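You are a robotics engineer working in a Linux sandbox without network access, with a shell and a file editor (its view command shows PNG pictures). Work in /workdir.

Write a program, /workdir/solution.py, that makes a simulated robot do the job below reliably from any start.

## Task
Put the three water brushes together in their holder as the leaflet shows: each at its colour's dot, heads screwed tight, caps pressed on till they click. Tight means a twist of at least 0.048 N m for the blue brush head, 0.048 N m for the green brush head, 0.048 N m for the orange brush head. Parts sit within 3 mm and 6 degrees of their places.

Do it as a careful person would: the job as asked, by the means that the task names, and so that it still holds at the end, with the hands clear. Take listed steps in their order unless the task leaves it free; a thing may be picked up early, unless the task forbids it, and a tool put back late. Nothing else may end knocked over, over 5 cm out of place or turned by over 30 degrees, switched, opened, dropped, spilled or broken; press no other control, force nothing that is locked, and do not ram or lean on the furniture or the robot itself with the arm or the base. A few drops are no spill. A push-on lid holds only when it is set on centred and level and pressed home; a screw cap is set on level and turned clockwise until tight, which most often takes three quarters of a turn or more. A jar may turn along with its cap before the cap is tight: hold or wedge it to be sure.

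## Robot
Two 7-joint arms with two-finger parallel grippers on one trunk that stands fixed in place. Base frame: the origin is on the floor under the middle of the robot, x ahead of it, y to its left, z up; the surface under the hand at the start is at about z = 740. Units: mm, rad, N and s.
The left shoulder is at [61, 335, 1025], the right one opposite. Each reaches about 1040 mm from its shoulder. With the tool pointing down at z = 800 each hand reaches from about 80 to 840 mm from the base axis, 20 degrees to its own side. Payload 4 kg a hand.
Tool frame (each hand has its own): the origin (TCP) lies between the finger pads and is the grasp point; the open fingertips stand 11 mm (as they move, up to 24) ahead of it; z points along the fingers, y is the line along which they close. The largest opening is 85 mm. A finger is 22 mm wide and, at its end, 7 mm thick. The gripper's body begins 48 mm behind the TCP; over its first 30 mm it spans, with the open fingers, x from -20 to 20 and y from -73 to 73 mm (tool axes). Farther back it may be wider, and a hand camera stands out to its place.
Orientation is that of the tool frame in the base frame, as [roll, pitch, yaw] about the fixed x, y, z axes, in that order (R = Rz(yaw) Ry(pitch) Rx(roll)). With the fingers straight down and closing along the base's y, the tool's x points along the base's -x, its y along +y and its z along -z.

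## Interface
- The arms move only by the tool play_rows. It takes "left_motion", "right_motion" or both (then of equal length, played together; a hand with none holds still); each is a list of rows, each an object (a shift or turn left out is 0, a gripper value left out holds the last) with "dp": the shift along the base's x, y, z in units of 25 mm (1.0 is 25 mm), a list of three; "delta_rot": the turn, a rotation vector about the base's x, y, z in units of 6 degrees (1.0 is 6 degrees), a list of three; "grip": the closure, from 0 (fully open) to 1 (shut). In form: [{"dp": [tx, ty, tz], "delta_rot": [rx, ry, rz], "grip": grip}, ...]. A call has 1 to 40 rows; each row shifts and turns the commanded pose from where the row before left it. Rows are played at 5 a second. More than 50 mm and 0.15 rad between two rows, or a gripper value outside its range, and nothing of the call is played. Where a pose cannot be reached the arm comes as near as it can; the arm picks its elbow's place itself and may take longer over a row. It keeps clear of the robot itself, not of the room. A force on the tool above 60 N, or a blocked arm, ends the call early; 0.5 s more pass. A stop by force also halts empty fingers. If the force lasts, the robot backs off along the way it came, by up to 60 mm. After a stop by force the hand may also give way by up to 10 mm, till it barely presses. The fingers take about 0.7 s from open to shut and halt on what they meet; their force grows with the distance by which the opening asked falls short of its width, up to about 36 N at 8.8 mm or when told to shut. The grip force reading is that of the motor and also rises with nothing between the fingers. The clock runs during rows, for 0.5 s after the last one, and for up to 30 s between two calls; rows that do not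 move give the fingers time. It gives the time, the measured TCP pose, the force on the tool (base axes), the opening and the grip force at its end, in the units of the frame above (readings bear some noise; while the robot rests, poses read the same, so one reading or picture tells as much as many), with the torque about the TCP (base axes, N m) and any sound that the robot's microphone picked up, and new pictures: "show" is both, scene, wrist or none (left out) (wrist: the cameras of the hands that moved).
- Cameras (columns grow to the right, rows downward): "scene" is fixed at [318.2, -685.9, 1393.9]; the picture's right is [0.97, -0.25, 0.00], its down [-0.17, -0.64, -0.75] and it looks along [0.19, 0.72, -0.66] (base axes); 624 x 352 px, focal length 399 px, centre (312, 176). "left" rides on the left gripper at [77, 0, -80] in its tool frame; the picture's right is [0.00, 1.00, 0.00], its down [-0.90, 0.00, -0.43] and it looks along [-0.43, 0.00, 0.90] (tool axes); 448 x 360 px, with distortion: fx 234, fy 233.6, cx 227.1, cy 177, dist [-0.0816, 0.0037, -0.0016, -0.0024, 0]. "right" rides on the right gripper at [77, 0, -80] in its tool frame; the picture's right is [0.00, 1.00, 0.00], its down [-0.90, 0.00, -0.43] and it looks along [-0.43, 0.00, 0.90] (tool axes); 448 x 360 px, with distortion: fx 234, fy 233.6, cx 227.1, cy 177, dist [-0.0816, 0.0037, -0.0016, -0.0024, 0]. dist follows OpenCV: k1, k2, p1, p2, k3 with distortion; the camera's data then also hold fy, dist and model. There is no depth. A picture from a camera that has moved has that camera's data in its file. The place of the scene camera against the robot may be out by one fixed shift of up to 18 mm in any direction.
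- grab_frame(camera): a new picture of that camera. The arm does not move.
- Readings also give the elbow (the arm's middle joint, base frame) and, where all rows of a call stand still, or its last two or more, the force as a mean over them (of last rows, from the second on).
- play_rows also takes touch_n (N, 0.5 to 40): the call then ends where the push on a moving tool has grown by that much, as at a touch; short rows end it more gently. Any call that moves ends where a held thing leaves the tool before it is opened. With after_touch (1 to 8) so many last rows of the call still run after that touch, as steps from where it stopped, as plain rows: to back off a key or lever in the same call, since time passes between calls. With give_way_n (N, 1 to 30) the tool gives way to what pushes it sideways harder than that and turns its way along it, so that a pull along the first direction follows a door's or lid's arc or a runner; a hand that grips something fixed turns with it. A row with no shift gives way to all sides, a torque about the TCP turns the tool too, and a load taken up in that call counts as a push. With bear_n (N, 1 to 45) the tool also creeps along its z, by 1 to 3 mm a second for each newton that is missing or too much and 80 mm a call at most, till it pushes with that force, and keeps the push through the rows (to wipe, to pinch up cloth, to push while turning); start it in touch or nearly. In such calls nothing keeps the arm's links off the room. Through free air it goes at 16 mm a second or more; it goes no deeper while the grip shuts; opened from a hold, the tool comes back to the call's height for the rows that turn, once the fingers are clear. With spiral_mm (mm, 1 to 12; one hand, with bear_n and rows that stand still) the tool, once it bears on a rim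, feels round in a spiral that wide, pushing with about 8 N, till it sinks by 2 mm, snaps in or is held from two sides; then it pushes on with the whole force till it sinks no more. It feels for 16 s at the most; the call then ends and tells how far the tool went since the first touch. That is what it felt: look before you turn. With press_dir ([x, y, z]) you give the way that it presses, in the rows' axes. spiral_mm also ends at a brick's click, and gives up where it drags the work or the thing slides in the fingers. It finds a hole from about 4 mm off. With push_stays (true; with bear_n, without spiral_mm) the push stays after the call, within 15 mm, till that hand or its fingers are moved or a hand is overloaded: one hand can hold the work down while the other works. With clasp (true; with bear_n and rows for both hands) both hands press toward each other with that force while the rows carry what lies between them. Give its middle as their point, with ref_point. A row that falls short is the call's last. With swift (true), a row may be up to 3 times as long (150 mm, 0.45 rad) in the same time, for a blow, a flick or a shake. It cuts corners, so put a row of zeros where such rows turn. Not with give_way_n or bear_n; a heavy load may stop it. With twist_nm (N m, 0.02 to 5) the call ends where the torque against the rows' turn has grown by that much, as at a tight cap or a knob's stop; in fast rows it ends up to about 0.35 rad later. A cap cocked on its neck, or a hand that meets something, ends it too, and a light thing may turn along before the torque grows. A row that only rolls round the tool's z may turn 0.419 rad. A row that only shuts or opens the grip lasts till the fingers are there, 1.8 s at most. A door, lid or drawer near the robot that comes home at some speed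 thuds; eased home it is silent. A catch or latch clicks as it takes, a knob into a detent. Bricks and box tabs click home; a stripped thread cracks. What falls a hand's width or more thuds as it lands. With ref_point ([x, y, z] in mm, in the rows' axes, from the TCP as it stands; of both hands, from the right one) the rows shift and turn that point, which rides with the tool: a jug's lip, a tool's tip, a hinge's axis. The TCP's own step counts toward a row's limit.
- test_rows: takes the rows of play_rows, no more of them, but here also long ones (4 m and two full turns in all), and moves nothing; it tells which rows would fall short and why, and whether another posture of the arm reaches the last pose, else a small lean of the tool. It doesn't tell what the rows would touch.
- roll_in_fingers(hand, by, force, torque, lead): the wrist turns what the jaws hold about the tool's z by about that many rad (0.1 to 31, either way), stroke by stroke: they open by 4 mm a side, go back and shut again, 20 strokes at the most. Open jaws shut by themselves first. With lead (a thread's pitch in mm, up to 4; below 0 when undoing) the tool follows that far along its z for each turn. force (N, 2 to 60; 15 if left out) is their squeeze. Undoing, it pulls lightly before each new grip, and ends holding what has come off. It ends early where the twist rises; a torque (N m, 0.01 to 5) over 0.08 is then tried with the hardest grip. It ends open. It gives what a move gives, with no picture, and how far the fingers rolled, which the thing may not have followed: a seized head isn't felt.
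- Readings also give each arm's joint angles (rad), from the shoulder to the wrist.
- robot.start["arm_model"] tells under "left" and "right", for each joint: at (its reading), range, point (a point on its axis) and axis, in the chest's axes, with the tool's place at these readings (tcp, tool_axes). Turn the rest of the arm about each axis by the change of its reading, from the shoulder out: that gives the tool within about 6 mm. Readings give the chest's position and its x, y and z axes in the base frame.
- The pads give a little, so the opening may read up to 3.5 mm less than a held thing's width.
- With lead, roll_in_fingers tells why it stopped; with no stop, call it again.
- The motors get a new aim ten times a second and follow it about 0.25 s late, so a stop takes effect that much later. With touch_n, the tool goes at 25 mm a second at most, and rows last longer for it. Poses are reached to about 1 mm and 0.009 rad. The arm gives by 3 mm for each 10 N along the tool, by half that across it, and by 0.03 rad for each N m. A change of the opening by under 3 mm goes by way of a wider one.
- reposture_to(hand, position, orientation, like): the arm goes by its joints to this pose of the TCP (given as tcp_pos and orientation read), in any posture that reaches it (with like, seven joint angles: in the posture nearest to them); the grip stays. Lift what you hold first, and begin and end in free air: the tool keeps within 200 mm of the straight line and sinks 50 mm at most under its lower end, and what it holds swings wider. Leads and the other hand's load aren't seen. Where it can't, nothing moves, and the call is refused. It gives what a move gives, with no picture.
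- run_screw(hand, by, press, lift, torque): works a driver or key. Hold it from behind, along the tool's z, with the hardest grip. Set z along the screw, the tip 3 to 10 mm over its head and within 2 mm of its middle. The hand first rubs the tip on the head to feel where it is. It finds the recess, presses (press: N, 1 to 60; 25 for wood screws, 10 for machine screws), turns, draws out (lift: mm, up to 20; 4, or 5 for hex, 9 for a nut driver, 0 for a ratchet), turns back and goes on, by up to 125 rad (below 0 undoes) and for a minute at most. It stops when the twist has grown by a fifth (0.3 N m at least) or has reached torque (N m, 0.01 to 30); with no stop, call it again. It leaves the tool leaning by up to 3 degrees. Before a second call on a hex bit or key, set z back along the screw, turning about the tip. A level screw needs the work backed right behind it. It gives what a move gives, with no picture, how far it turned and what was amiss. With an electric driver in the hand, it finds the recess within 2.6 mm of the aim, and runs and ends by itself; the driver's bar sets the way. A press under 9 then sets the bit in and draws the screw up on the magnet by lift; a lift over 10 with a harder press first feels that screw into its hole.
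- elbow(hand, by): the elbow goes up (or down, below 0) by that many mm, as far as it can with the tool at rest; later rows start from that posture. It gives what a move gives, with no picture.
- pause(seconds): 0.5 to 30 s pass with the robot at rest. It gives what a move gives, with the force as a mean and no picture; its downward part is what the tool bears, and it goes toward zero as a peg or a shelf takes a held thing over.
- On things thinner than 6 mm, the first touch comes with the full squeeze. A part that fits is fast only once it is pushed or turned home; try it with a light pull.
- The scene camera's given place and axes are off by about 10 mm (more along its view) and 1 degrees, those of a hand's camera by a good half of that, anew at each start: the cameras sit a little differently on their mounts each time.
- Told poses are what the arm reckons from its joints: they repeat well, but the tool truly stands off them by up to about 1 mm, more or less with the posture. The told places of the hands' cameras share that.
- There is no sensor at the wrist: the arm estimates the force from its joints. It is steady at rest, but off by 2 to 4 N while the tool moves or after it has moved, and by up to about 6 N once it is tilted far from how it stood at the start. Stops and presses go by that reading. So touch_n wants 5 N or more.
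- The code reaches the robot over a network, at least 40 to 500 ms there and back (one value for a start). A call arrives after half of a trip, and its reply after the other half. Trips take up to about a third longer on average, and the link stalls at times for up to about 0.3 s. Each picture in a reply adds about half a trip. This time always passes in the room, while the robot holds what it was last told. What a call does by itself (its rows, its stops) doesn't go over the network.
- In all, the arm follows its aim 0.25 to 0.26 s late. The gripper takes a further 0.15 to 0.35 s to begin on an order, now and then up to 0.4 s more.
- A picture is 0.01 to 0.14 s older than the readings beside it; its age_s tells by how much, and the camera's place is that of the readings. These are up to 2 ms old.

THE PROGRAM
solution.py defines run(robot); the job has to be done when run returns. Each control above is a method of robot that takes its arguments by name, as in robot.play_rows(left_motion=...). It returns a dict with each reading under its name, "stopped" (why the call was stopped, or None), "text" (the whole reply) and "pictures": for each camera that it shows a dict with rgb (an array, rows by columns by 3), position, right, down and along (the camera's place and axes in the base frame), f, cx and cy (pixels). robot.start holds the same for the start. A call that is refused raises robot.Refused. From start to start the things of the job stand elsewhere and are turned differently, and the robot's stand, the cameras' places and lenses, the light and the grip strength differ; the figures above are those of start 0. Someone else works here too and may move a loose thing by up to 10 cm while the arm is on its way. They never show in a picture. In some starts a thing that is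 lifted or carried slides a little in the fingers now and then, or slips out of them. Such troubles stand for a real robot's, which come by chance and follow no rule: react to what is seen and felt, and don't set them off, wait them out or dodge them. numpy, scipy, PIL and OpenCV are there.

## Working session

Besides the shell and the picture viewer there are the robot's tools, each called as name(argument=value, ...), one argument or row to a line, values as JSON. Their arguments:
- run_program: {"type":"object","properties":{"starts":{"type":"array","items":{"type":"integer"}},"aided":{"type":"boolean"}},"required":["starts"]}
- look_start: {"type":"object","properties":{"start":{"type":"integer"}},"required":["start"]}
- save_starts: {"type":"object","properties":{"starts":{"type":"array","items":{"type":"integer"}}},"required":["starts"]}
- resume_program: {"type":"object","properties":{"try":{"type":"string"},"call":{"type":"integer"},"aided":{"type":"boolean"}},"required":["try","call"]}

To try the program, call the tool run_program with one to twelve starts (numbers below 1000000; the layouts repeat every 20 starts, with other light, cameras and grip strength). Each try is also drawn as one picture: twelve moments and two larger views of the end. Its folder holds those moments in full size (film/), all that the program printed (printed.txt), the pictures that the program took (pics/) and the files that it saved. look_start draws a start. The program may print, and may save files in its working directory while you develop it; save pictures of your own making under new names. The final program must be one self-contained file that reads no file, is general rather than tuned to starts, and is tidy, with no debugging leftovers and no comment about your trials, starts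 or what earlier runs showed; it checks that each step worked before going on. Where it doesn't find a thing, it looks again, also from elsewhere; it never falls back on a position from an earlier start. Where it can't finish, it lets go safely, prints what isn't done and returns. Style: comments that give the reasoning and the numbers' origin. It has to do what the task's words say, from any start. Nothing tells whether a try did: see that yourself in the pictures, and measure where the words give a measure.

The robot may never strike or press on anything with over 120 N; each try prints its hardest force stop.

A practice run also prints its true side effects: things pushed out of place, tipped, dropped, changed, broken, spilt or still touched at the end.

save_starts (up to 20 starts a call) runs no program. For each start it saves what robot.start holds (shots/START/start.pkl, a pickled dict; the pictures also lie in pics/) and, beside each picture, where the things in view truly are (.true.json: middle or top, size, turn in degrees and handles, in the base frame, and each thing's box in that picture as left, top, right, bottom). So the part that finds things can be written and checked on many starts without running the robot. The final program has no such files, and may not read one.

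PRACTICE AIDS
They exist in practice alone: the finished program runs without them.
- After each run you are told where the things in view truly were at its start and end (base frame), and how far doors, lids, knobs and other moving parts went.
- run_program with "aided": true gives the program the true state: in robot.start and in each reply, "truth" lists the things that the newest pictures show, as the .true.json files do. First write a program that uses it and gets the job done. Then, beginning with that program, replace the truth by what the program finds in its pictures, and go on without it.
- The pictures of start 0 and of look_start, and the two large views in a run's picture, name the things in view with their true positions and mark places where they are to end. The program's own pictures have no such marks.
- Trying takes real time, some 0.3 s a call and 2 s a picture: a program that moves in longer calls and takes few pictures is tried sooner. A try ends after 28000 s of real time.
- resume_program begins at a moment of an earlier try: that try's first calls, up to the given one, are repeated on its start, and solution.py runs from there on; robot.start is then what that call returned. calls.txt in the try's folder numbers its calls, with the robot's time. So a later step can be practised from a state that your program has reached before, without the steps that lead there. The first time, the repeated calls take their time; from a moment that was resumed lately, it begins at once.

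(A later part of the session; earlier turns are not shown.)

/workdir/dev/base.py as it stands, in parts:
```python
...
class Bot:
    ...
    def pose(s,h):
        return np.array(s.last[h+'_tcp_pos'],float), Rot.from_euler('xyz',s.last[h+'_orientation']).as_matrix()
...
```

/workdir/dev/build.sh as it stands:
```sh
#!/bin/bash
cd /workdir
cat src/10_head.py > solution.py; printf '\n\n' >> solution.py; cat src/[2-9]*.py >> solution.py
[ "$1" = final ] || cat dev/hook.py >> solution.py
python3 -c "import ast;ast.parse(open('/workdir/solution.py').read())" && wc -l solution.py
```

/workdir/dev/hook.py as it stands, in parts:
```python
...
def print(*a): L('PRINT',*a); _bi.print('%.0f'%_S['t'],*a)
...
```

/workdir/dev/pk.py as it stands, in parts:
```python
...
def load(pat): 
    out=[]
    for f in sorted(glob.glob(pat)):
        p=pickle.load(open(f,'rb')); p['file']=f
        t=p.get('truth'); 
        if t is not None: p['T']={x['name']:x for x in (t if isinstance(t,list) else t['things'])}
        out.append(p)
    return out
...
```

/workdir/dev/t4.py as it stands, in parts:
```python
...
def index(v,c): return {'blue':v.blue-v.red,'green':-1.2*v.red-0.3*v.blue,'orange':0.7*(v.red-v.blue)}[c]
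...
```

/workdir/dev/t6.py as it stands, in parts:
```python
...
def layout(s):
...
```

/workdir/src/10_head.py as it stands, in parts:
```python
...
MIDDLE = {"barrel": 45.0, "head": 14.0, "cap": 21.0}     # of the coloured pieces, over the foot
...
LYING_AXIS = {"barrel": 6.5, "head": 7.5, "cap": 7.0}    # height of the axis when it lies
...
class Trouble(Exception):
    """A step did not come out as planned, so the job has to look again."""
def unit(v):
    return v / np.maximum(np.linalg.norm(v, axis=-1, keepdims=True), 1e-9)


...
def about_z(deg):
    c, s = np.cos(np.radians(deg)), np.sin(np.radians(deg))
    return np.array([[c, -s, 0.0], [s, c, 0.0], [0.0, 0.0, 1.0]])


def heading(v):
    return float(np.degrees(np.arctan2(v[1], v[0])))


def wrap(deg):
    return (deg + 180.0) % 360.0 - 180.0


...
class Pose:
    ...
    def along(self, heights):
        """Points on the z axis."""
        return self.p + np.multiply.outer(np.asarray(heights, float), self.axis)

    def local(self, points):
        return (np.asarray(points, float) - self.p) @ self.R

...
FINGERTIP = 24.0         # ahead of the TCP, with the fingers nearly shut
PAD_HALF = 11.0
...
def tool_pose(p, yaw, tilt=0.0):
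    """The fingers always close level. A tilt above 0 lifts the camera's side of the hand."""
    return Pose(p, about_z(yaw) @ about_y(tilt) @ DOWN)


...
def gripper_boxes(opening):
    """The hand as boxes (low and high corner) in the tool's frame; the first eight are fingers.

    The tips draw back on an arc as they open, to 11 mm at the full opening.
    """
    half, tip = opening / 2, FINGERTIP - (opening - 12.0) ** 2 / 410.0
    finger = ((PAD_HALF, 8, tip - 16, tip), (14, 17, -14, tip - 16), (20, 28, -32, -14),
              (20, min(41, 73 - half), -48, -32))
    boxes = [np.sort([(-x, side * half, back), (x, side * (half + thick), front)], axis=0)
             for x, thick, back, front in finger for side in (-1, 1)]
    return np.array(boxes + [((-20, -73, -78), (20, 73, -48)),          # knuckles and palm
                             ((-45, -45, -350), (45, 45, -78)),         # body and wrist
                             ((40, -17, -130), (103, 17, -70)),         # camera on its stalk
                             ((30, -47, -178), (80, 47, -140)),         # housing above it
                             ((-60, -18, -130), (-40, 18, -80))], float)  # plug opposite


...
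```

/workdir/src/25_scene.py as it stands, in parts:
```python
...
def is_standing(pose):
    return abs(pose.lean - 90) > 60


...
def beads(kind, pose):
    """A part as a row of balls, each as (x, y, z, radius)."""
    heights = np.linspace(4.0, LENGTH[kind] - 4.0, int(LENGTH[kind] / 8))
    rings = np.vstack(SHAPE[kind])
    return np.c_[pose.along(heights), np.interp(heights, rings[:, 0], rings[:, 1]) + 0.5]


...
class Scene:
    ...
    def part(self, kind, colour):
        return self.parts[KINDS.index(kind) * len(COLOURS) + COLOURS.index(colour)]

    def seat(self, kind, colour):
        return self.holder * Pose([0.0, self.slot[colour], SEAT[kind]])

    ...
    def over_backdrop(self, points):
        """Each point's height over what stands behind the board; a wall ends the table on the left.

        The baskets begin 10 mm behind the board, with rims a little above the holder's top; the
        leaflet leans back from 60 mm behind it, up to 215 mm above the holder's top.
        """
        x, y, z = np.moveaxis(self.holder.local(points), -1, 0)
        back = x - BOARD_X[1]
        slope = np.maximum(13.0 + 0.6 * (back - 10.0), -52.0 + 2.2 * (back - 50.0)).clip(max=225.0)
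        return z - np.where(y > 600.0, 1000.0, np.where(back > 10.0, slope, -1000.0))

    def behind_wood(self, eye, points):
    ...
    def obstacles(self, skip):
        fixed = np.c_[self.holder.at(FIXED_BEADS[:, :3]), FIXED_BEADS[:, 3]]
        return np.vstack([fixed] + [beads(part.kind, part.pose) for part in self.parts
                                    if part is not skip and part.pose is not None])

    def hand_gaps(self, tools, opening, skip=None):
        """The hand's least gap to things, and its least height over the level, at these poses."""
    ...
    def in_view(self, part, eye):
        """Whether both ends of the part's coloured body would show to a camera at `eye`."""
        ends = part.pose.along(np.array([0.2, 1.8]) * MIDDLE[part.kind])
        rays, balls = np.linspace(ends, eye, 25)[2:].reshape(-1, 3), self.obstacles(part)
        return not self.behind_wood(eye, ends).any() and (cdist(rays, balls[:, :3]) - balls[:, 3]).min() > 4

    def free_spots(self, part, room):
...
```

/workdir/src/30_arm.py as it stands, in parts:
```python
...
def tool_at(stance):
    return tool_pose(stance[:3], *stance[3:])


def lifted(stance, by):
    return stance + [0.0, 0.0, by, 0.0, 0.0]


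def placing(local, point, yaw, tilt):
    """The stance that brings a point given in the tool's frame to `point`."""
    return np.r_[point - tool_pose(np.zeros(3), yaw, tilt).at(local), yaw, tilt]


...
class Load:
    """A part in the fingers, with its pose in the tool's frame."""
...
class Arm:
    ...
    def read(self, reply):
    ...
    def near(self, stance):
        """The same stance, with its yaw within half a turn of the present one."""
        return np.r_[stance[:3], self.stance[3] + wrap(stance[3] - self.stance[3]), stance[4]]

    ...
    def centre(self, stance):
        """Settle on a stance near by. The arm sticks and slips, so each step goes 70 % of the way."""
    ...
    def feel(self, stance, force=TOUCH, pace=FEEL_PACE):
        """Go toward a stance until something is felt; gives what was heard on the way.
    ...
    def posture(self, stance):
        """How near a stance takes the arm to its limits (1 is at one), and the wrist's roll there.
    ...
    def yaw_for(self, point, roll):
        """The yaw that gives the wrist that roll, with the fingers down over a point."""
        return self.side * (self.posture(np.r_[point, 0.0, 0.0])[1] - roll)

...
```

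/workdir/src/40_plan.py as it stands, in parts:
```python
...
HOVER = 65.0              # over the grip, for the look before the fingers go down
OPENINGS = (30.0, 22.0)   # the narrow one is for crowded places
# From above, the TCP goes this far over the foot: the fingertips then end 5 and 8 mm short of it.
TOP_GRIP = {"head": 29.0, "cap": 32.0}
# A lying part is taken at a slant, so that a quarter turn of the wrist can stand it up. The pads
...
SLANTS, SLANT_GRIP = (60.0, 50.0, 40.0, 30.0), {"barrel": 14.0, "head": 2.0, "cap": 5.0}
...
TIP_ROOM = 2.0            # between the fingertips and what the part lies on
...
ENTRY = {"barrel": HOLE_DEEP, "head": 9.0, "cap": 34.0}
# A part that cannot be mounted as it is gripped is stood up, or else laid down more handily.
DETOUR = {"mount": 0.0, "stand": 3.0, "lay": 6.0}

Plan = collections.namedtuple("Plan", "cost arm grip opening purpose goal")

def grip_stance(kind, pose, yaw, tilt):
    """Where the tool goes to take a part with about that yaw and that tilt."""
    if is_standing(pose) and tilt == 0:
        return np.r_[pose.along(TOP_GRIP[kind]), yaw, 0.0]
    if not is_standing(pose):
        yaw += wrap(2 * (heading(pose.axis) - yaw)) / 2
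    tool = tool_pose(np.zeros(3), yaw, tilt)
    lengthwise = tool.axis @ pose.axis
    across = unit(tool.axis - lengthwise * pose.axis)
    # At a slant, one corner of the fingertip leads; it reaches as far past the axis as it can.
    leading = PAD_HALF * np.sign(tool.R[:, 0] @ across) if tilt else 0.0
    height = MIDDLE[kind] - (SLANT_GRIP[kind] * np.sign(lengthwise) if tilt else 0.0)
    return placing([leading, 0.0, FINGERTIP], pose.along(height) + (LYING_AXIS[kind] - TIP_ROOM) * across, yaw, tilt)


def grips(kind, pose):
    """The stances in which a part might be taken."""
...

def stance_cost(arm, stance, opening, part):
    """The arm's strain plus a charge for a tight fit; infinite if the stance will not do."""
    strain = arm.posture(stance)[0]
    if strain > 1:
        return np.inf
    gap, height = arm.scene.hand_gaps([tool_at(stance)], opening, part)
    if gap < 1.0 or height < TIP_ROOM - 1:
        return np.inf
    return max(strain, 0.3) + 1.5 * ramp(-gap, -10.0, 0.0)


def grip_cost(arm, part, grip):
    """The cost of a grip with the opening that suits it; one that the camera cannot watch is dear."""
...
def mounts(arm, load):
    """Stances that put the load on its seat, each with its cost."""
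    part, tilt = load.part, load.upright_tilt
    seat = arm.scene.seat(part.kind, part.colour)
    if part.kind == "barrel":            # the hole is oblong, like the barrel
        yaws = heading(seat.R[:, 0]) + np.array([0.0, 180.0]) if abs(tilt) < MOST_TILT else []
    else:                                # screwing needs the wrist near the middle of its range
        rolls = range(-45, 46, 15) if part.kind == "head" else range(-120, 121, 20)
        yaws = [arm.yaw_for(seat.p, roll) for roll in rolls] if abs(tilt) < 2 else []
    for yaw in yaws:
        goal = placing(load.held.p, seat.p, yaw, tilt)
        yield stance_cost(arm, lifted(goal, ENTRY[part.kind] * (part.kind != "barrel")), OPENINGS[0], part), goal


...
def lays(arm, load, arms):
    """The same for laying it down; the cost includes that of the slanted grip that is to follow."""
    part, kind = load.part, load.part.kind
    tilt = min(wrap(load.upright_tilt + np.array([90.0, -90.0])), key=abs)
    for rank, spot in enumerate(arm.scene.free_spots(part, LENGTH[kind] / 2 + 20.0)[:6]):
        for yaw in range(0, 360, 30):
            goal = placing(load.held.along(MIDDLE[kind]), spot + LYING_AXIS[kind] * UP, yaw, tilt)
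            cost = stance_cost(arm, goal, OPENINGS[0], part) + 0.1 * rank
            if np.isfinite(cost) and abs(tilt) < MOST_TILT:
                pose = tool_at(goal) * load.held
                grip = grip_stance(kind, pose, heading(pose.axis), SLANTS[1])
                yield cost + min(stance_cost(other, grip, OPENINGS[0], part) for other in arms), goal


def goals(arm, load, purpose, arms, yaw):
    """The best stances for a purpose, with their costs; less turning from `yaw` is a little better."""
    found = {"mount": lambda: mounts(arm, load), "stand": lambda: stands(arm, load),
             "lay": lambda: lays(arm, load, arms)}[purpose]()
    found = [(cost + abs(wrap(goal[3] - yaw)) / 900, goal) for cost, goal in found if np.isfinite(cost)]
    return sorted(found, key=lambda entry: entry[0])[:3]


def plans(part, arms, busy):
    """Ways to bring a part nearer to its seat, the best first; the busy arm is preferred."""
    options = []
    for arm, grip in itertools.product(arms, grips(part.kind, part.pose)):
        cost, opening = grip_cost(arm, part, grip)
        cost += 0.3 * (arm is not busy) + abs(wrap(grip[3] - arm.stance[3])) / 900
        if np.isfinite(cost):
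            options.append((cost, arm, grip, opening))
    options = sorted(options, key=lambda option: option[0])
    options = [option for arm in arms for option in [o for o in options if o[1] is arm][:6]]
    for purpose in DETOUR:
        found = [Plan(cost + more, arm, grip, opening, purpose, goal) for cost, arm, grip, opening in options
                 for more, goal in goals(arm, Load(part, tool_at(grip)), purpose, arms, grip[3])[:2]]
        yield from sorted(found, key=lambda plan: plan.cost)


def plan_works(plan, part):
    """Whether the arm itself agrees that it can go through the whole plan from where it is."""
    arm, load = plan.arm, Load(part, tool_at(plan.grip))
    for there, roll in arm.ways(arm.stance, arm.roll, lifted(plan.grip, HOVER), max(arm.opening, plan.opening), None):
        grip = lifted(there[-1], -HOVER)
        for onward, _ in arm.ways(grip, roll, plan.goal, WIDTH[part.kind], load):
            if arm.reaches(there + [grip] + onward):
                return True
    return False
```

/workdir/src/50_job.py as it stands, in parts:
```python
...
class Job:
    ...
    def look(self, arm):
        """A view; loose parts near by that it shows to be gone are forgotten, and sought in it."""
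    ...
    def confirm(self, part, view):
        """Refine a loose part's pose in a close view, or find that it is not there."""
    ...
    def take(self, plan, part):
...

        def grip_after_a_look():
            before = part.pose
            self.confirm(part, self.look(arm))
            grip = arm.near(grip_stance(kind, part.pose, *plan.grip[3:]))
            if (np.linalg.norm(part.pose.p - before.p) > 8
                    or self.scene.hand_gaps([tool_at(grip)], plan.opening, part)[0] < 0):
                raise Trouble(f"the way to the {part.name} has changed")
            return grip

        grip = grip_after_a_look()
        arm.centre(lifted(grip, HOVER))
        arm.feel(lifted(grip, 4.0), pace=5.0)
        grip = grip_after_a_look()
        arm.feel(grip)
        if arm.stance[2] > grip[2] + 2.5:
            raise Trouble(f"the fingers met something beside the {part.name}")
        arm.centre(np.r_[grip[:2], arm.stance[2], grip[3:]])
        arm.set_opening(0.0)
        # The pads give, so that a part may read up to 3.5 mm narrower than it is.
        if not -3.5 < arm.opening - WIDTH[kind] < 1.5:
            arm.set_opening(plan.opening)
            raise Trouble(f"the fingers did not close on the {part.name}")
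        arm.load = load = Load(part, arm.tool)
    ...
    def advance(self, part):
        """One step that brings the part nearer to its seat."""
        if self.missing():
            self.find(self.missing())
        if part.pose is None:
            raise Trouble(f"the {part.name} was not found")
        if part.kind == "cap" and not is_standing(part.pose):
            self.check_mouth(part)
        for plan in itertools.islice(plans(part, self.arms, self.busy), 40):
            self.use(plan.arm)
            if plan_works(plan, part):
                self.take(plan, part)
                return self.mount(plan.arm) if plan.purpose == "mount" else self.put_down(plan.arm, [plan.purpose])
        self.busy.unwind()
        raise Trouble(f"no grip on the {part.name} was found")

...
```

```bash
cd /workdir && cat > /tmp/m.py <<'E'
__name__='x'; exec(open('/workdir/dev/t6.py').read())
np.set_printoptions(precision=1)
for s,k,c in ((5,'cap','green'),(7,'head','green'),(8,'head','green'),(17,'cap','orange'),(0,'head','green'),(15,'cap','green'),(6,'cap','blue'),(9,'cap','blue')):
    j=layout(s); sc=j.scene; p=sc.part(k,c)
    for q in sc.parts:
        if q is p: break
        q.pose=sc.seat(q.kind,q.colour); q.done=True
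    print(s,k,c,sc.holder.local(p.pose.p))
    for op in (30,22): print('  ',op,*['%d:%.0f/%.0f'%(g[3],*sc.hand_gaps([tool_at(g)],op,p)) for g in grips(k,p.pose)[::2]])
    print('   strain',*['%.1f'%j.arms[1].posture(g)[0] for g in grips(k,p.pose)[::2]])
for s in (0,4,10,15,17):
    j=layout(s); sc=j.scene; a=j.arms[0]
    for p in sc.parts[:3]:
        o=[]
        for g in grips(p.kind,p.pose)[:4]:
            l=Load(p,tool_at(g)); G=placing(l.held.p,sc.seat(p.kind,p.colour).p,0,l.upright_tilt)
            o.append('%d: %.2f r%.0f > %.2f r%.0f g%.0f/%.0f'%(g[4],*a.posture(g),*a.posture(G),*sc.hand_gaps([tool_at(G)],30,p)))
        print(s,p.name,' | '.join(o))
E
python3 /tmp/m.py
```

```text
5 cap green [ -37. -388.  -52.]
   30 0:7/-9 30:1/-9 60:0/-9 90:0/-9 120:0/-9 150:1/-9 180:7/-9 210:1/-9 240:0/-9 270:0/-9 300:0/-9 330:1/-9
   22 0:3/-10 30:0/-10 60:0/-10 90:0/-10 120:0/-10 150:0/-10 180:3/-10 210:0/-10 240:0/-10 270:0/-10 300:0/-10 330:0/-10
   strain 0.4 0.4 0.2 0.0 0.0 0.0 0.0 0.0 0.0 0.0 0.0 0.2
7 head green [-57. -68. -34.]
   30 0:-8/6 30:-4/6 60:-8/-12 90:-8/-12 120:-7/-12 150:-8/6 180:-8/6 210:-3/6 240:-8/-12 270:-8/-12 300:-7/-12 330:-8/6
   22 0:-8/5 30:-4/5 60:-8/-13 90:-8/5 120:-7/-13 150:-8/5 180:-8/5 210:-3/5 240:-8/-13 270:-8/5 300:-7/-13 330:-8/5
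   strain 0.2 0.4 0.4 0.2 0.0 0.0 0.0 0.0 0.0 0.0 0.0 0.0
8 head green [-58. -64. -34.]
   30 0:-8/6 30:-1/6 60:-5/-12 90:-8/-12 120:-3/-12 150:-5/6 180:-8/6 210:-1/6 240:-5/-12 270:-8/-12 300:-3/-12 330:-5/6
   22 0:-8/5 30:-1/5 60:-5/-13 90:-8/5 120:-3/-13 150:-5/5 180:-8/5 210:-1/5 240:-5/-13 270:-8/5 300:-3/-13 330:-5/5
   strain 0.2 0.4 0.4 0.2 0.0 0.0 0.0 0.0 0.0 0.0 0.0 0.0
17 cap orange [ -14. -111.  -34.]
   30 0:-8/-25 30:-8/-25 60:-7/9 90:-7/9 120:-8/-25 150:-8/-25 180:-8/-25 210:-8/-25 240:-8/9 270:-8/9 300:-8/-25 330:-8/-25
   22 0:-8/-10 30:-8/-26 60:-7/8 90:-7/8 120:-8/-10 150:-8/-26 180:-8/-10 210:-8/-26 240:-8/8 270:-8/8 300:-8/-10 330:-8/-26
   strain 0.2 0.5 0.5 0.3 0.0 0.0 0.0 0.0 0.0 0.0 0.0 0.0
0 head green [ -70. -170.  -34.]
   30 0:-6/6 30:-4/6 60:-2/6 90:6/6 120:10/6 150:3/6 180:-6/6 210:-4/6 240:-2/6 270:5/6 300:10/6 330:3/6
   22 0:-3/5 30:-2/5 60:-2/5 90:6/5 120:6/5 150:3/5 180:-3/5 210:-2/5 240:-2/5 270:5/5 300:6/5 330:3/5
   strain 0.2 0.5 0.4 0.2 0.0 0.0 0.0 0.0 0.0 0.0 0.0 0.0
15 cap green [ 112. -324.  -34.]
   30 0:0/9 30:-1/9 60:-7/9 90:-4/9 120:-7/9 150:-1/9 180:0/9 210:-1/9 240:-7/9 270:-4/9 300:-7/9 330:-1/9
   22 0:1/8 30:1/8 60:-4/8 90:-2/8 120:-4/8 150:4/8 180:1/8 210:1/8 240:-4/8 270:-2/8 300:-4/8 330:4/8
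   strain 0.7 0.4 0.3 0.3 0.3 0.3 0.3 0.3 0.3 0.3 0.3 0.4
6 cap blue [  30. -240.  -34.]
   30 0:10/9 30:10/9 60:10/9 90:10/9 120:10/9 150:10/9 180:10/9 210:10/9 240:10/9 270:10/9 300:10/9 330:10/9
   22 0:6/8 30:6/8 60:6/8 90:6/8 120:6/8 150:6/8 180:6/8 210:6/8 240:6/8 270:6/8 300:6/8 330:6/8
   strain 0.4 0.4 0.3 0.1 0.0 0.0 0.0 0.0 0.0 0.0 0.0 0.2
9 cap blue [  30. -240.  -34.]
   30 0:10/9 30:10/9 60:10/9 90:10/9 120:10/9 150:10/9 180:10/9 210:10/9 240:10/9 270:10/9 300:10/9 330:10/9
   22 0:6/8 30:6/8 60:6/8 90:6/8 120:6/8 150:6/8 180:6/8 210:6/8 240:6/8 270:6/8 300:6/8 330:6/8
   strain 0.3 0.6 0.4 0.2 0.0 0.0 0.0 0.0 0.0 0.0 0.0 0.0
0 orange barrel 60: 1.86 r157 > 0.00 r81 g28/23 | 50: 1.65 r158 > 0.00 r59 g25/19 | 40: 0.74 r158 > 0.00 r42 g22/17 | 30: 0.49 r157 > 0.00 r29 g20/14
0 green barrel 60: 1.93 r173 > 0.00 r76 g30/23 | 50: 1.18 r170 > 0.00 r52 g28/19 | 40: 0.72 r169 > 0.00 r34 g27/17 | 30: 0.60 r167 > 0.00 r21 g24/14
0 blue barrel 60: 1.91 r164 > 0.00 r72 g28/23 | 50: 1.29 r165 > 0.00 r45 g25/19 | 40: 0.72 r163 > 0.00 r27 g22/17 | 30: 0.54 r162 > 0.00 r14 g20/14
4 orange barrel 60: 0.88 r165 > 0.00 r57 g28/23 | 50: 0.58 r164 > 0.00 r35 g25/19 | 40: 0.50 r163 > 0.04 r19 g22/17 | 30: 0.42 r160 > 0.11 r7 g20/14
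4 green barrel 60: 0.90 r175 > 0.04 r51 g30/23 | 50: 0.71 r174 > 0.37 r27 g28/19 | 40: 0.60 r172 > 0.59 r10 g27/17 | 30: 0.60 r171 > 0.68 r-3 g24/14
4 blue barrel 60: 0.92 r170 > 0.48 r46 g28/23 | 50: 0.63 r169 > 0.86 r20 g25/19 | 40: 0.58 r167 > 1.13 r1 g22/17 | 30: 0.51 r165 > 1.23 r-14 g20/14
10 orange barrel 60: 0.90 r169 > 0.00 r52 g28/23 | 50: 0.62 r168 > 0.29 r28 g25/19 | 40: 0.56 r166 > 0.51 r12 g22/17 | 30: 0.48 r164 > 0.59 r-1 g17/14
10 green barrel 60: 0.90 r179 > 0.41 r47 g30/23 | 50: 0.79 r178 > 0.78 r21 g28/19 | 40: 0.64 r176 > 1.04 r3 g27/17 | 30: 0.60 r175 > 1.15 r-12 g24/14
10 blue barrel 60: 0.92 r174 > 0.79 r42 g28/23 | 50: 0.69 r172 > 1.23 r15 g25/19 | 40: 0.60 r171 > 1.54 r-5 g22/17 | 30: 0.58 r169 > 1.67 r-23 g20/14
15 orange barrel 60: 1.85 r153 > 0.00 r92 g28/23 | 50: 1.63 r155 > 0.00 r72 g25/19 | 40: 1.41 r156 > 0.00 r54 g22/17 | 30: 0.87 r156 > 0.00 r41 g20/14
15 green barrel 60: 1.93 r168 > 0.00 r88 g30/23 | 50: 1.71 r169 > 0.00 r65 g28/19 | 40: 1.13 r168 > 0.00 r46 g27/17 | 30: 0.66 r165 > 0.00 r32 g24/14
15 blue barrel 60: 1.90 r160 > 0.00 r84 g28/23 | 50: 1.68 r161 > 0.00 r58 g25/19 | 40: 1.45 r162 > 0.00 r38 g22/17 | 30: 0.71 r160 > 0.00 r25 g20/14
17 orange barrel 60: 1.94 r174 > 0.00 r69 g26/23 | 50: 1.16 r171 > 0.00 r42 g25/19 | 40: 0.72 r169 > 0.01 r23 g22/17 | 30: 0.60 r167 > 0.17 r10 g19/14
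17 green barrel 60: 1.92 r-168 > 0.00 r66 g30/23 | 50: 1.21 r-176 > 0.13 r36 g28/19 | 40: 0.86 r-180 > 0.46 r17 g27/17 | 30: 0.71 r178 > 0.65 r4 g24/14
17 blue barrel 60: 1.94 r-177 > 0.01 r63 g28/23 | 50: 1.15 r177 > 0.48 r31 g25/19 | 40: 0.79 r175 > 0.85 r13 g22/17 | 30: 0.60 r173 > 1.07 r1 g20/14
```

```bash
cd /workdir && python3 - <<'E'
s=open('src/40_plan.py').read()
a=s.index('def grip_stance'); b=s.index('def stance_cost')
s=s[:a]+'''def side_grip(kind, pose, yaw, tilt):
    """A grip from the part's side, with the fingertips as far past its axis as a lying part allows."""
    tool = tool_pose(np.zeros(3), yaw, tilt)
    lengthwise = tool.axis @ pose.axis
    across = unit(tool.axis - lengthwise * pose.axis)
    # At a slant, it is one corner of the fingertips that leads.
    leading = PAD_HALF * np.sign(tool.R[:, 0] @ across) if tilt else 0.0
    height = MIDDLE[kind] - (SLANT_GRIP[kind] * np.sign(lengthwise) if tilt else 0.0)
    return placing([leading, 0.0, FINGERTIP], pose.along(height) + (LYING_AXIS[kind] - TIP_ROOM) * across, yaw, tilt)


def grips(kind, pose, cramped):
    """Stances in which a part might be taken, each with a charge for being unusual.

    In a cramped place the hand may lean away, stand off centre, or take a cap above the height
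    of the board's edge and the brackets.
    """
    if not is_standing(pose):
        yaw = heading(pose.axis)
        turns = [(yaw, 0.0), (yaw + 180.0, 0.0), (yaw, 20.0), (yaw + 180.0, 20.0)] if cramped else [
            (yaw, tilt) for tilt in SLANTS]
        return [(abs(tilt - 45.0) / 60, side_grip(kind, pose, yaw, tilt)) for yaw, tilt in turns]
    if kind == "barrel" or pose.lean > 90:
        return [(0.0, side_grip(kind, pose, yaw, -40.0)) for yaw in range(0, 360, 30)] if cramped else []
    variants = itertools.product((0.0, -20.0, -35.0, 20.0) if cramped else [0.0], (0.0, -5.0, 5.0) if cramped else [0.0],
                                 (0.0, 13.0) if kind == "cap" else [0.0], range(0, 360, 15))
    return [(abs(tilt) / 100 + abs(aside) / 20 + higher / 40,
             placing([aside, 0.0, FINGERTIP], pose.along(TOP_GRIP[kind] + higher + abs(tilt) / 10), yaw, tilt))
            for tilt, aside, higher, yaw in variants]


def moved_along(stance, before, after):
    """The stance that is to a part's new pose what `stance` was to its old one."""
    turned = 0.0 if is_standing(after) else wrap(heading(after.axis) - heading(before.axis))
    return np.r_[after.p + about_z(turned) @ (stance[:3] - before.p), stance[3] + turned, stance[4]]


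'''+s[b:]
s=s.replace('''# From above, the TCP goes this far over the foot: the fingertips then end 5 and 8 mm short of it.
TOP_GRIP = {"head": 29.0, "cap": 32.0}''','''TOP_GRIP = {"head": 5.0, "cap": 8.0}      # from above, the fingertips end this far short of the foot''')
s=s.replace("grip = grip_stance(kind, pose, heading(pose.axis), SLANTS[1])","grip = side_grip(kind, pose, heading(pose.axis), 50.0)")
s=s.replace('''        yaws = [arm.yaw_for(seat.p, roll) for roll in rolls] if abs(tilt) < 2 else []''','''        in_line = abs(tilt) < 2 and abs(load.held.p[0]) < 2
        yaws = [arm.yaw_for(seat.p, roll) for roll in rolls] if in_line else []''')
s=s.replace('''# A part that cannot be mounted as it is gripped is stood up, or else laid down more handily.
DETOUR = {"mount": 0.0, "stand": 3.0, "lay": 6.0}
''','')
a=s.index('def plans('); b=s.index('def plan_works')
s=s[:a]+'''def plans(part, arms, busy):
    """Ways to bring a part nearer to its seat, the best first; the busy arm is preferred.

    A part that cannot be mounted as it is gripped is stood up, or else laid down more handily.
    """
    for cramped in (False, True):
        options = []
        for arm in arms:
            own = []
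            for charge, grip in grips(part.kind, part.pose, cramped):
                cost, opening = grip_cost(arm, part, grip)
                cost += charge + 0.5 * (arm is not busy) + abs(wrap(grip[3] - arm.stance[3])) / 900
                if np.isfinite(cost):
                    own.append((cost, arm, grip, opening))
            options += sorted(own, key=lambda option: option[0])[:5]
        for purpose in ("mount", "stand", "lay"):
            found = [Plan(cost + more, arm, grip, opening, purpose, goal) for cost, arm, grip, opening in options
                     for more, goal in goals(arm, Load(part, tool_at(grip)), purpose, arms, grip[3])[:2]]
            yield from sorted(found, key=lambda plan: plan.cost)[:8]


'''+s[b:]
open('src/40_plan.py','w').write(s)

s=open('src/50_job.py').read()
a=s.index('        def grip_after_a_look'); b=s.index('        arm.feel(grip)\n')
s=s[:a]+'''        planned_at = part.pose

        def grip_after_a_look():
            self.confirm(part, self.look(arm))
            grip = arm.near(moved_along(plan.grip, planned_at, part.pose))
            if (np.linalg.norm(part.pose.p - planned_at.p) > 8
                    or self.scene.hand_gaps([tool_at(grip)], plan.opening, part)[0] < 0):
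                raise Trouble(f"the way to the {part.name} has changed")
            return grip

        grip = grip_after_a_look()
        arm.centre(lifted(grip, HOVER))
        arm.feel(lifted(grip, 4.0), pace=5.0)
        grip = grip_after_a_look()
'''+s[b:]
s=s.replace("for plan in itertools.islice(plans(part, self.arms, self.busy), 40):","for plan in plans(part, self.arms, self.busy):")
open('src/50_job.py','w').write(s)

s=open('src/25_scene.py').read()
s=s.replace('''        rays, balls = np.linspace(ends, eye, 25)[2:].reshape(-1, 3), self.obstacles(part)
''','''        rays, balls = np.linspace(ends, eye, 25).reshape(-1, 3), self.obstacles(part)
        balls = balls[cdist(balls[:, :3], beads(part.kind, part.pose)[:, :3]).min(axis=1) > 7]   # not its peg
''').replace("balls[:, 3]).min() > 4\n","balls[:, 3]).min() > 3\n")
open('src/25_scene.py','w').write(s)
s=open('src/10_head.py').read()
s=s.replace('''                             ((-45, -45, -350), (45, 45, -78)),         # body and wrist
''','''                             ((-45, -30, -350), (45, 30, -78)),         # round body and wrist,
                             ((-30, -45, -350), (30, 45, -78)),         # as two boxes
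''')
open('src/10_head.py','w').write(s)
E
python3 dev/t6.py
```

```text
0 [535. -30.] lm1.0/30 lm1.1/40 lm1.1/30 rm0.7/0 rm0.7/0 rm0.7/0 rm0.6/0 rm0.7/0 rm0.7/0 1.7
1 [485. -80.] lm0.9/40 lm0.9/40 lm0.9/40 rm0.9/0 rm0.7/0 rm0.7/0 rm0.7/0 rm0.8/0 rm0.6/0 1.6
2 [535. -30.] lm1.0/30 lm1.1/40 lm1.1/30 rm0.7/0 rm0.7/0 rm0.7/0 rm0.6/0 rm0.6/0 rm0.7/0 1.7
3 [485.  20.] lm0.9/40 lm1.0/40 lm1.1/40 rm0.7/0 rm0.7/0 rm0.7/0 rm0.6/0 rm0.6/0 rm0.6/0 1.9
4 [435.  70.] lm0.9/40 lm1.3/40 lm2.3/40 rm1.0/0 rm0.7/0 lm1.2/0 rm0.7/0 rm0.6/0 rm0.6/0 2.0
5 [435. -30.] lm0.8/40 lm0.9/40 lm0.9/40 rm1.1/0 rm0.7/0 rm0.7/0 rm0.6/0 rm1.0/0 rm0.6/0 1.7
6 [485. -30.] lm0.9/40 lm1.0/40 lm0.9/40 rm0.7/0 rm0.7/0 rm0.7/0 rm0.6/0 rm0.7/0 rm0.6/0 1.5
7 [535. -30.] lm1.0/30 lm1.1/40 lm1.1/30 rm0.7/0 rs0.8/-20 rm0.7/0 rm0.8/0 rm0.6/0 rm0.6/0 3.2
8 [485. -80.] lm0.9/40 lm0.9/40 lm0.9/40 rm0.7/0 rs0.8/-20 rm0.9/0 rm0.6/0 rm0.6/0 rm0.6/0 3.4
9 [485.  70.] lm1.5/40 lm1.2/40 lm1.6/40 rm0.7/0 rm0.7/0 rm1.0/0 rm0.6/0 rm0.6/0 rm0.8/0 2.3
10 [435. 120.] lm1.1/40 lm2.4/40 lm2.3/40 rm0.7/0 rm0.7/0 rm1.0/0 rm0.6/0 rm0.6/0 rm0.9/0 2.2
11 [435. 120.] lm1.1/40 lm2.4/40 lm2.3/40 rm0.7/0 rm0.7/0 rm0.9/0 rm0.6/0 rm0.6/0 rm0.9/0 2.4
12 [535.  70.] lm1.1/40 lm1.2/30 lm1.3/40 rm0.7/0 rm0.8/0 rm1.1/0 rm0.7/0 rm0.8/0 rm1.1/0 2.0
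13 [485. -30.] lm0.9/40 lm1.0/40 lm0.9/40 rm0.7/0 rm0.8/0 rm0.7/0 rm0.7/0 rs0.8/50 rm0.6/0 1.7
14 [535. -80.] lm1.1/30 lm1.1/40 lm1.1/30 rm0.7/0 rm0.7/0 rs1.0/50 rm0.6/0 rm0.6/0 rm0.6/0 1.8
15 [585. -80.] lm1.4/30 lm1.2/30 lm1.3/30 rm0.7/0 rm0.7/0 rm0.7/0 rm0.7/0 rm1.2/0 rm0.7/0 1.7
16 [535.  70.] lm1.1/40 lm1.2/30 lm1.3/40 rm0.7/0 rm0.8/0 rm1.1/0 rm0.6/0 rm0.8/0 rm1.2/0 2.0
17 [535. 120.] lm1.1/40 lm1.4/40 lm1.7/40 rm0.7/0 rm1.0/0 rm1.3/0 rm2.7/0n rm1.1/0 lm1.6/0 2.3
18 [435. -30.] lm0.8/40 lm0.9/40 lm0.9/40 rm0.7/0 rm0.7/0 rm1.0/0 rm0.7/0 rm0.6/0 rm0.6/0 2.0
19 [535. -80.] lm1.1/30 lm1.1/30 lm1.1/30 rm0.7/0 rm0.7/0 rm0.7/0 rm0.6/0 rm0.6/0 rm0.6/0 1.8
```

```bash
cd /workdir && python3 - <<'E'
s=open('src/25_scene.py').read()
s=s.replace('''        leaflet leans back from 60 mm behind it, up to 215 mm above the holder's top.
''','''        leaflet, 420 mm wide, leans back from 60 mm behind it, up to 215 mm above the holder's top.
''')
s=s.replace('''        slope = np.maximum(13.0 + 0.6 * (back - 10.0), -52.0 + 2.2 * (back - 50.0)).clip(max=225.0)
        return z - np.where(y > 600.0, 1000.0, np.where(back > 10.0, slope, -1000.0))
''','''        baskets = np.where(back > 10.0, np.minimum(13.0 + 0.6 * (back - 10.0), 70.0), -1000.0)
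        leaflet = np.where(np.abs(y) < 230.0, np.minimum(-52.0 + 2.2 * (back - 50.0), 225.0), -1000.0)
        return z - np.where(y > 600.0, 1000.0, np.maximum(baskets, leaflet))
''')
open('src/25_scene.py','w').write(s)
E
python3 dev/t6.py | cut -c1-60; dev/build.sh
```

```text
0 [535. -30.] lm1.0/30 lm1.1/40 lm1.1/30 rm0.7/0 rm0.7/0 rm0
1 [485. -80.] lm0.9/40 lm0.9/40 lm0.9/40 rm0.9/0 rm0.7/0 rm0
2 [535. -30.] lm1.0/30 lm1.1/40 lm1.1/30 rm0.7/0 rm0.7/0 rm0
3 [485.  20.] lm0.9/40 lm1.0/40 lm1.1/40 rm0.7/0 rm0.7/0 rm0
4 [435.  70.] lm0.9/40 lm1.2/50 lm2.3/40 rm1.0/0 rm0.7/0 lm1
5 [435. -30.] lm0.8/40 lm0.9/40 lm0.9/40 rm1.1/0 rm0.7/0 rm0
6 [485. -30.] lm0.9/40 lm1.0/40 lm0.9/40 rm0.7/0 rm0.7/0 rm0
7 [535. -30.] lm1.0/30 lm1.1/40 lm1.1/30 rm0.7/0 rs0.8/-20 r
8 [485. -80.] lm0.9/40 lm0.9/40 lm0.9/40 rm0.7/0 rs0.8/-20 r
9 [485.  70.] lm1.5/40 lm1.2/40 lm1.6/40 rm0.7/0 rm0.7/0 rm1
10 [435. 120.] lm1.1/40 lm1.4/50 lm2.3/40 rm0.7/0 rm0.7/0 rm
11 [435. 120.] lm1.1/40 lm1.4/50 lm2.3/40 rm0.7/0 rm0.7/0 rm
12 [535.  70.] lm1.1/40 lm1.2/30 lm1.3/40 rm0.7/0 rm0.8/0 rm
13 [485. -30.] lm0.9/40 lm1.0/40 lm0.9/40 rm0.7/0 rm0.8/0 rm
14 [535. -80.] lm1.1/30 lm1.1/40 lm1.1/30 rm0.7/0 rm0.7/0 rs
15 [585. -80.] lm1.4/30 lm1.2/30 lm1.3/30 rm0.7/0 rm0.7/0 rm
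16 [535.  70.] lm1.1/40 lm1.2/30 lm1.3/40 rm0.7/0 rm0.8/0 rm
17 [535. 120.] lm1.1/40 lm1.4/40 lm1.7/40 rm0.7/0 rm1.0/0 rm
18 [435. -30.] lm0.8/40 lm0.9/40 lm0.9/40 rm0.7/0 rm0.7/0 rm
19 [535. -80.] lm1.1/30 lm1.1/30 lm1.1/30 rm0.7/0 rm0.7/0 rm
1660 solution.py
```

run_program(
  starts=[0,10,13,15],
  aided=true,
)

```text
start 0: the program ran to its end; ended at 862 s after 432 calls; force stops 0; side effects: none; picture: runs/010_start0/film.png
truly, at the start (base frame, mm): blue brush barrel middle [514.0, 210.0, 764.0], turned -90.0 degrees; green brush barrel middle [514.0, 280.0, 764.0], turned -90.0 degrees; orange brush barrel middle [514.0, 140.0, 764.0], turned -90.0 degrees; blue brush head middle [425.0, -373.0, 784.0], turned 124.0 degrees; blue brush cap middle [480.0, -232.0, 779.0], turned -74.0 degrees; green brush head middle [465.0, -200.0, 784.0], turned -90.0 degrees; green brush cap middle [536.0, -347.0, 779.0], turned 142.0 degrees; orange brush head middle [441.0, -305.0, 784.0], turned 77.0 degrees; orange brush cap middle [642.0, -192.0, 779.0], turned 71.0 degrees; brush holder middle [535.0, -30.0, 775.0], turned -90.0 degrees; drawing board middle [510.0, -30.0, 757.0], turned -90.0 degrees
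truly, at the end (base frame, mm): blue brush barrel middle [535.0, 30.0, 815.0], turned -90.0 degrees; green brush barrel middle [535.0, -30.0, 815.0], turned -90.0 degrees; orange brush barrel middle [535.0, -90.0, 815.0], turned -90.0 degrees; green brush head middle [535.0, -30.0, 882.0], turned -164.0 degrees; green brush cap middle [535.0, -30.0, 895.0], turned 152.0 degrees; orange brush cap middle [535.0, -90.0, 895.0], turned 62.0 degrees
125 Trying again: the green barrel has slid in the fingers.
156 Trying again: the green barrel has slid in the fingers.
187 Trying again: the green barrel has slid in the fingers.
216 Trying again: the green barrel has slid in the fingers.
462 Trying again: the green head has slid in the fingers.
475 Trying again: the right arm did not get where it was sent.
744 Trying again: the way to the orange cap has changed.
782 Trying again: the right arm did not get where it was sent.
816 Trying again: the right arm did not get where it was sent.
857 Trying again: the right arm did not get where it was sent.
862 All three brushes are put together.

start 10: the program ran to its end; ended at 810 s after 528 calls; force stops 0; side effects: pressed on wallx+ with the arm or base; picture: runs/010_start10/film.png
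truly, at the start (base frame, mm): blue brush barrel middle [415.0, 360.0, 764.0], turned -90.0 degrees; green brush barrel middle [415.0, 430.0, 764.0], turned -90.0 degrees; orange brush barrel middle [415.0, 290.0, 764.0], turned -90.0 degrees; blue brush head middle [283.0, -137.0, 784.0], turned -65.0 degrees; blue brush cap middle [410.0, -52.0, 779.0], turned -79.0 degrees; green brush head middle [339.0, 35.0, 784.0], turned 135.0 degrees; green brush cap middle [419.0, -150.0, 779.0], turned 147.0 degrees; orange brush head middle [279.0, -30.0, 784.0], turned -91.0 degrees; orange brush cap middle [488.0, -2.0, 779.0], turned 16.0 degrees; brush holder middle [435.0, 120.0, 775.0], turned -90.0 degrees; drawing board middle [410.0, 120.0, 757.0], turned -90.0 degrees; yellow painting shirt middle [690.0, 481.0, 778.0], its own corners (two of the hem, then the upper outer ends) [[712.0, 511.0, 745.0], [702.0, 453.0, 745.0], [722.0, 386.0, 745.0], [646.0, 531.0, 745.0]], the middle of its top edge [685.0, 446.0, 804.0], 17% lying open; washing basket middle [695.0, 470.0, 770.0], turned -90.0 degrees; water brush leaflet middle [721.0, 122.0, 873.0], turned -88.0 degrees; blue painting shirt middle [700.0, -241.0, 778.0], its own corners (two of the hem, then the upper outer ends) [[678.0, -271.0, 745.0], [688.0, -213.0, 745.0], [668.0, -146.0, 745.0], [744.0, -291.0, 745.0]], the middle of its top edge [705.0, -206.0, 804.0], 18% lying open; washing basket middle [695.0, -230.0, 770.0], turned -90.0 degrees
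truly, at the end (base frame, mm): blue brush barrel middle [346.0, 265.0, 764.0], turned 0.0 degrees; green brush barrel middle [507.0, 285.0, 764.0], turned 0.0 degrees; orange brush barrel middle [435.0, 59.0, 815.0], turned -90.0 degrees; blue brush head middle [283.0, -137.0, 784.0], turned -65.0 degrees; blue brush cap middle [410.0, -52.0, 779.0], turned -79.0 degrees; green brush head middle [339.0, 35.0, 784.0], turned 135.0 degrees; green brush cap middle [419.0, -150.0, 779.0], turned 147.0 degrees; orange brush head middle [435.0, 59.0, 882.0], turned -99.0 degrees; orange brush cap middle [435.0, 59.0, 895.0], turned 14.0 degrees; yellow painting shirt middle [690.0, 481.0, 778.0], its own corners (two of the hem, then the upper outer ends) [[712.0, 511.0, 745.0], [702.0, 453.0, 745.0], [722.0, 386.0, 745.0], [646.0, 531.0, 745.0]], the middle of its top edge [685.0, 446.0, 804.0], 17% lying open; washing basket middle [695.0, 470.0, 770.0], turned -90.0 degrees; blue painting shirt middle [700.0, -241.0, 778.0], its own corners (two of the hem, then the upper outer ends) [[678.0, -271.0, 745.0], [688.0, -213.0, 745.0], [668.0, -146.0, 745.0], [744.0, -291.0, 745.0]], the middle of its top edge [705.0, -206.0, 804.0], 18% lying open; washing basket middle [695.0, -230.0, 770.0], turned -90.0 degrees
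125 Trying again: the green barrel has slid in the fingers.
154 Trying again: the green barrel has slid in the fingers.
187 Trying again: the green barrel has slid in the fingers.
216 Trying again: the green barrel has slid in the fingers.
247 Trying again: the green barrel has slid in the fingers.
280 Trying again: the green barrel has slid in the fingers.
314 Trying again: the green barrel has slid in the fingers.
345 Trying again: the green barrel has slid in the fingers.
372 Trying again: the green barrel has slid in the fingers.
402 Trying again: the green barrel has slid in the fingers.
438 Trying again: the blue barrel has slid in the fingers.
453 Trying again: the left arm did not get where it was sent.
459 Trying again: the left arm did not get where it was sent.
477 Trying again: the blue barrel has slid in the fingers.
503 Trying again: the left arm did not get where it was sent.
512 Trying again: the left arm did not get where it was sent.
529 Trying again: the blue barrel has slid in the fingers.
559 Trying again: the blue barrel has slid in the fingers.
590 Trying again: the blue barrel has slid in the fingers.
622 Trying again: the blue barrel has slid in the fingers.
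806 Trying again: the left arm did not get where it was sent.
810 Not done: green barrel, blue barrel, green head, blue head, green cap, blue cap.

start 13: the program ran to its end; ended at 833 s after 389 calls; force stops 0; side effects: none; picture: runs/010_start13/film.png
truly, at the start (base frame, mm): blue brush barrel middle [465.0, 210.0, 764.0], turned -90.0 degrees; green brush barrel middle [465.0, 280.0, 764.0], turned -90.0 degrees; orange brush barrel middle [465.0, 140.0, 764.0], turned -90.0 degrees; blue brush head middle [369.0, -360.0, 784.0], turned 116.0 degrees; blue brush cap middle [567.0, -261.0, 779.0], turned -155.0 degrees; green brush head middle [339.0, -222.0, 784.0], turned -50.0 degrees; green brush cap middle [529.0, -437.0, 747.0], turned 180.0 degrees; orange brush head middle [461.0, -310.0, 784.0], turned -50.0 degrees; orange brush cap middle [489.0, -163.0, 779.0], turned -54.0 degrees; blue painting shirt middle [750.0, -391.0, 778.0], its own corners (two of the hem, then the upper outer ends) [[728.0, -421.0, 745.0], [738.0, -363.0, 745.0], [718.0, -296.0, 745.0], [794.0, -441.0, 745.0]], the middle of its top edge [755.0, -356.0, 804.0], 18% lying open; washing basket middle [745.0, -380.0, 770.0], turned -90.0 degrees; brush holder middle [485.0, -30.0, 775.0], turned -90.0 degrees; drawing board middle [460.0, -30.0, 757.0], turned -90.0 degrees
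truly, at the end (base frame, mm): blue brush barrel middle [485.0, 30.0, 815.0], turned -90.0 degrees; green brush barrel middle [485.0, -30.0, 815.0], turned -90.0 degrees; orange brush barrel middle [485.0, -89.0, 815.0], turned -90.0 degrees; blue brush cap middle [485.0, 30.0, 895.0], turned -157.0 degrees; green brush cap middle [485.0, -30.0, 895.0], turned -144.0 degrees; orange brush cap middle [485.0, -89.0, 895.0], turned -55.0 degrees
231 Trying again: the orange head has slid in the fingers.
686 Trying again: the right arm did not get where it was sent.
785 Trying again: the right arm did not get where it was sent.
829 Trying again: the right arm did not get where it was sent.
833 All three brushes are put together.

start 15: the program ran to its end; ended at 895 s after 477 calls; force stops 0; side effects: none; picture: runs/010_start15/film.png
truly, at the start (base frame, mm): blue brush barrel middle [565.0, 160.0, 764.0], turned -90.0 degrees; green brush barrel middle [565.0, 230.0, 764.0], turned -90.0 degrees; orange brush barrel middle [565.0, 90.0, 764.0], turned -90.0 degrees; blue brush head middle [536.0, -449.0, 784.0], turned -113.0 degrees; blue brush cap middle [688.0, -362.0, 779.0], turned -62.0 degrees; green brush head middle [525.0, -221.0, 784.0], turned 39.0 degrees; green brush cap middle [697.0, -404.0, 779.0], turned 56.0 degrees; orange brush head middle [483.0, -353.0, 784.0], turned 159.0 degrees; orange brush cap middle [673.0, -207.0, 779.0], turned 177.0 degrees; brush holder middle [585.0, -80.0, 775.0], turned -90.0 degrees; drawing board middle [560.0, -80.0, 757.0], turned -90.0 degrees; blue painting shirt middle [850.0, -441.0, 778.0], its own corners (two of the hem, then the upper outer ends) [[828.0, -471.0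, 745.0], [838.0, -413.0, 745.0], [818.0, -346.0, 745.0], [894.0, -491.0, 745.0]], the middle of its top edge [855.0, -406.0, 804.0], 18% lying open; washing basket middle [845.0, -430.0, 770.0], turned -90.0 degrees
truly, at the end (base frame, mm): blue brush barrel middle [586.0, -20.0, 815.0], turned -91.0 degrees; green brush barrel middle [585.0, -80.0, 815.0], turned -90.0 degrees; orange brush barrel middle [585.0, -140.0, 815.0], turned -91.0 degrees; blue brush head middle [586.0, -20.0, 882.0], turned -117.0 degrees; blue brush cap middle [586.0, -20.0, 895.0], turned -141.0 degrees; green brush head middle [585.0, -80.0, 882.0], turned 122.0 degrees; green brush cap middle [585.0, -80.0, 895.0], turned 63.0 degrees; orange brush head middle [585.0, -140.0, 882.0], turned 70.0 degrees; orange brush cap middle [585.0, -140.0, 895.0], turned 179.0 degrees
240 Trying again: the orange head has slid in the fingers.
281 Trying again: the orange head has slid in the fingers.
325 Trying again: the orange head has slid in the fingers.
769 Trying again: the right arm did not get where it was sent.
820 Trying again: the right arm did not get where it was sent.
838 Trying again: the blue head is not where it was put.
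891 Trying again: the right arm did not get where it was sent.
895 All three brushes are put together.
```

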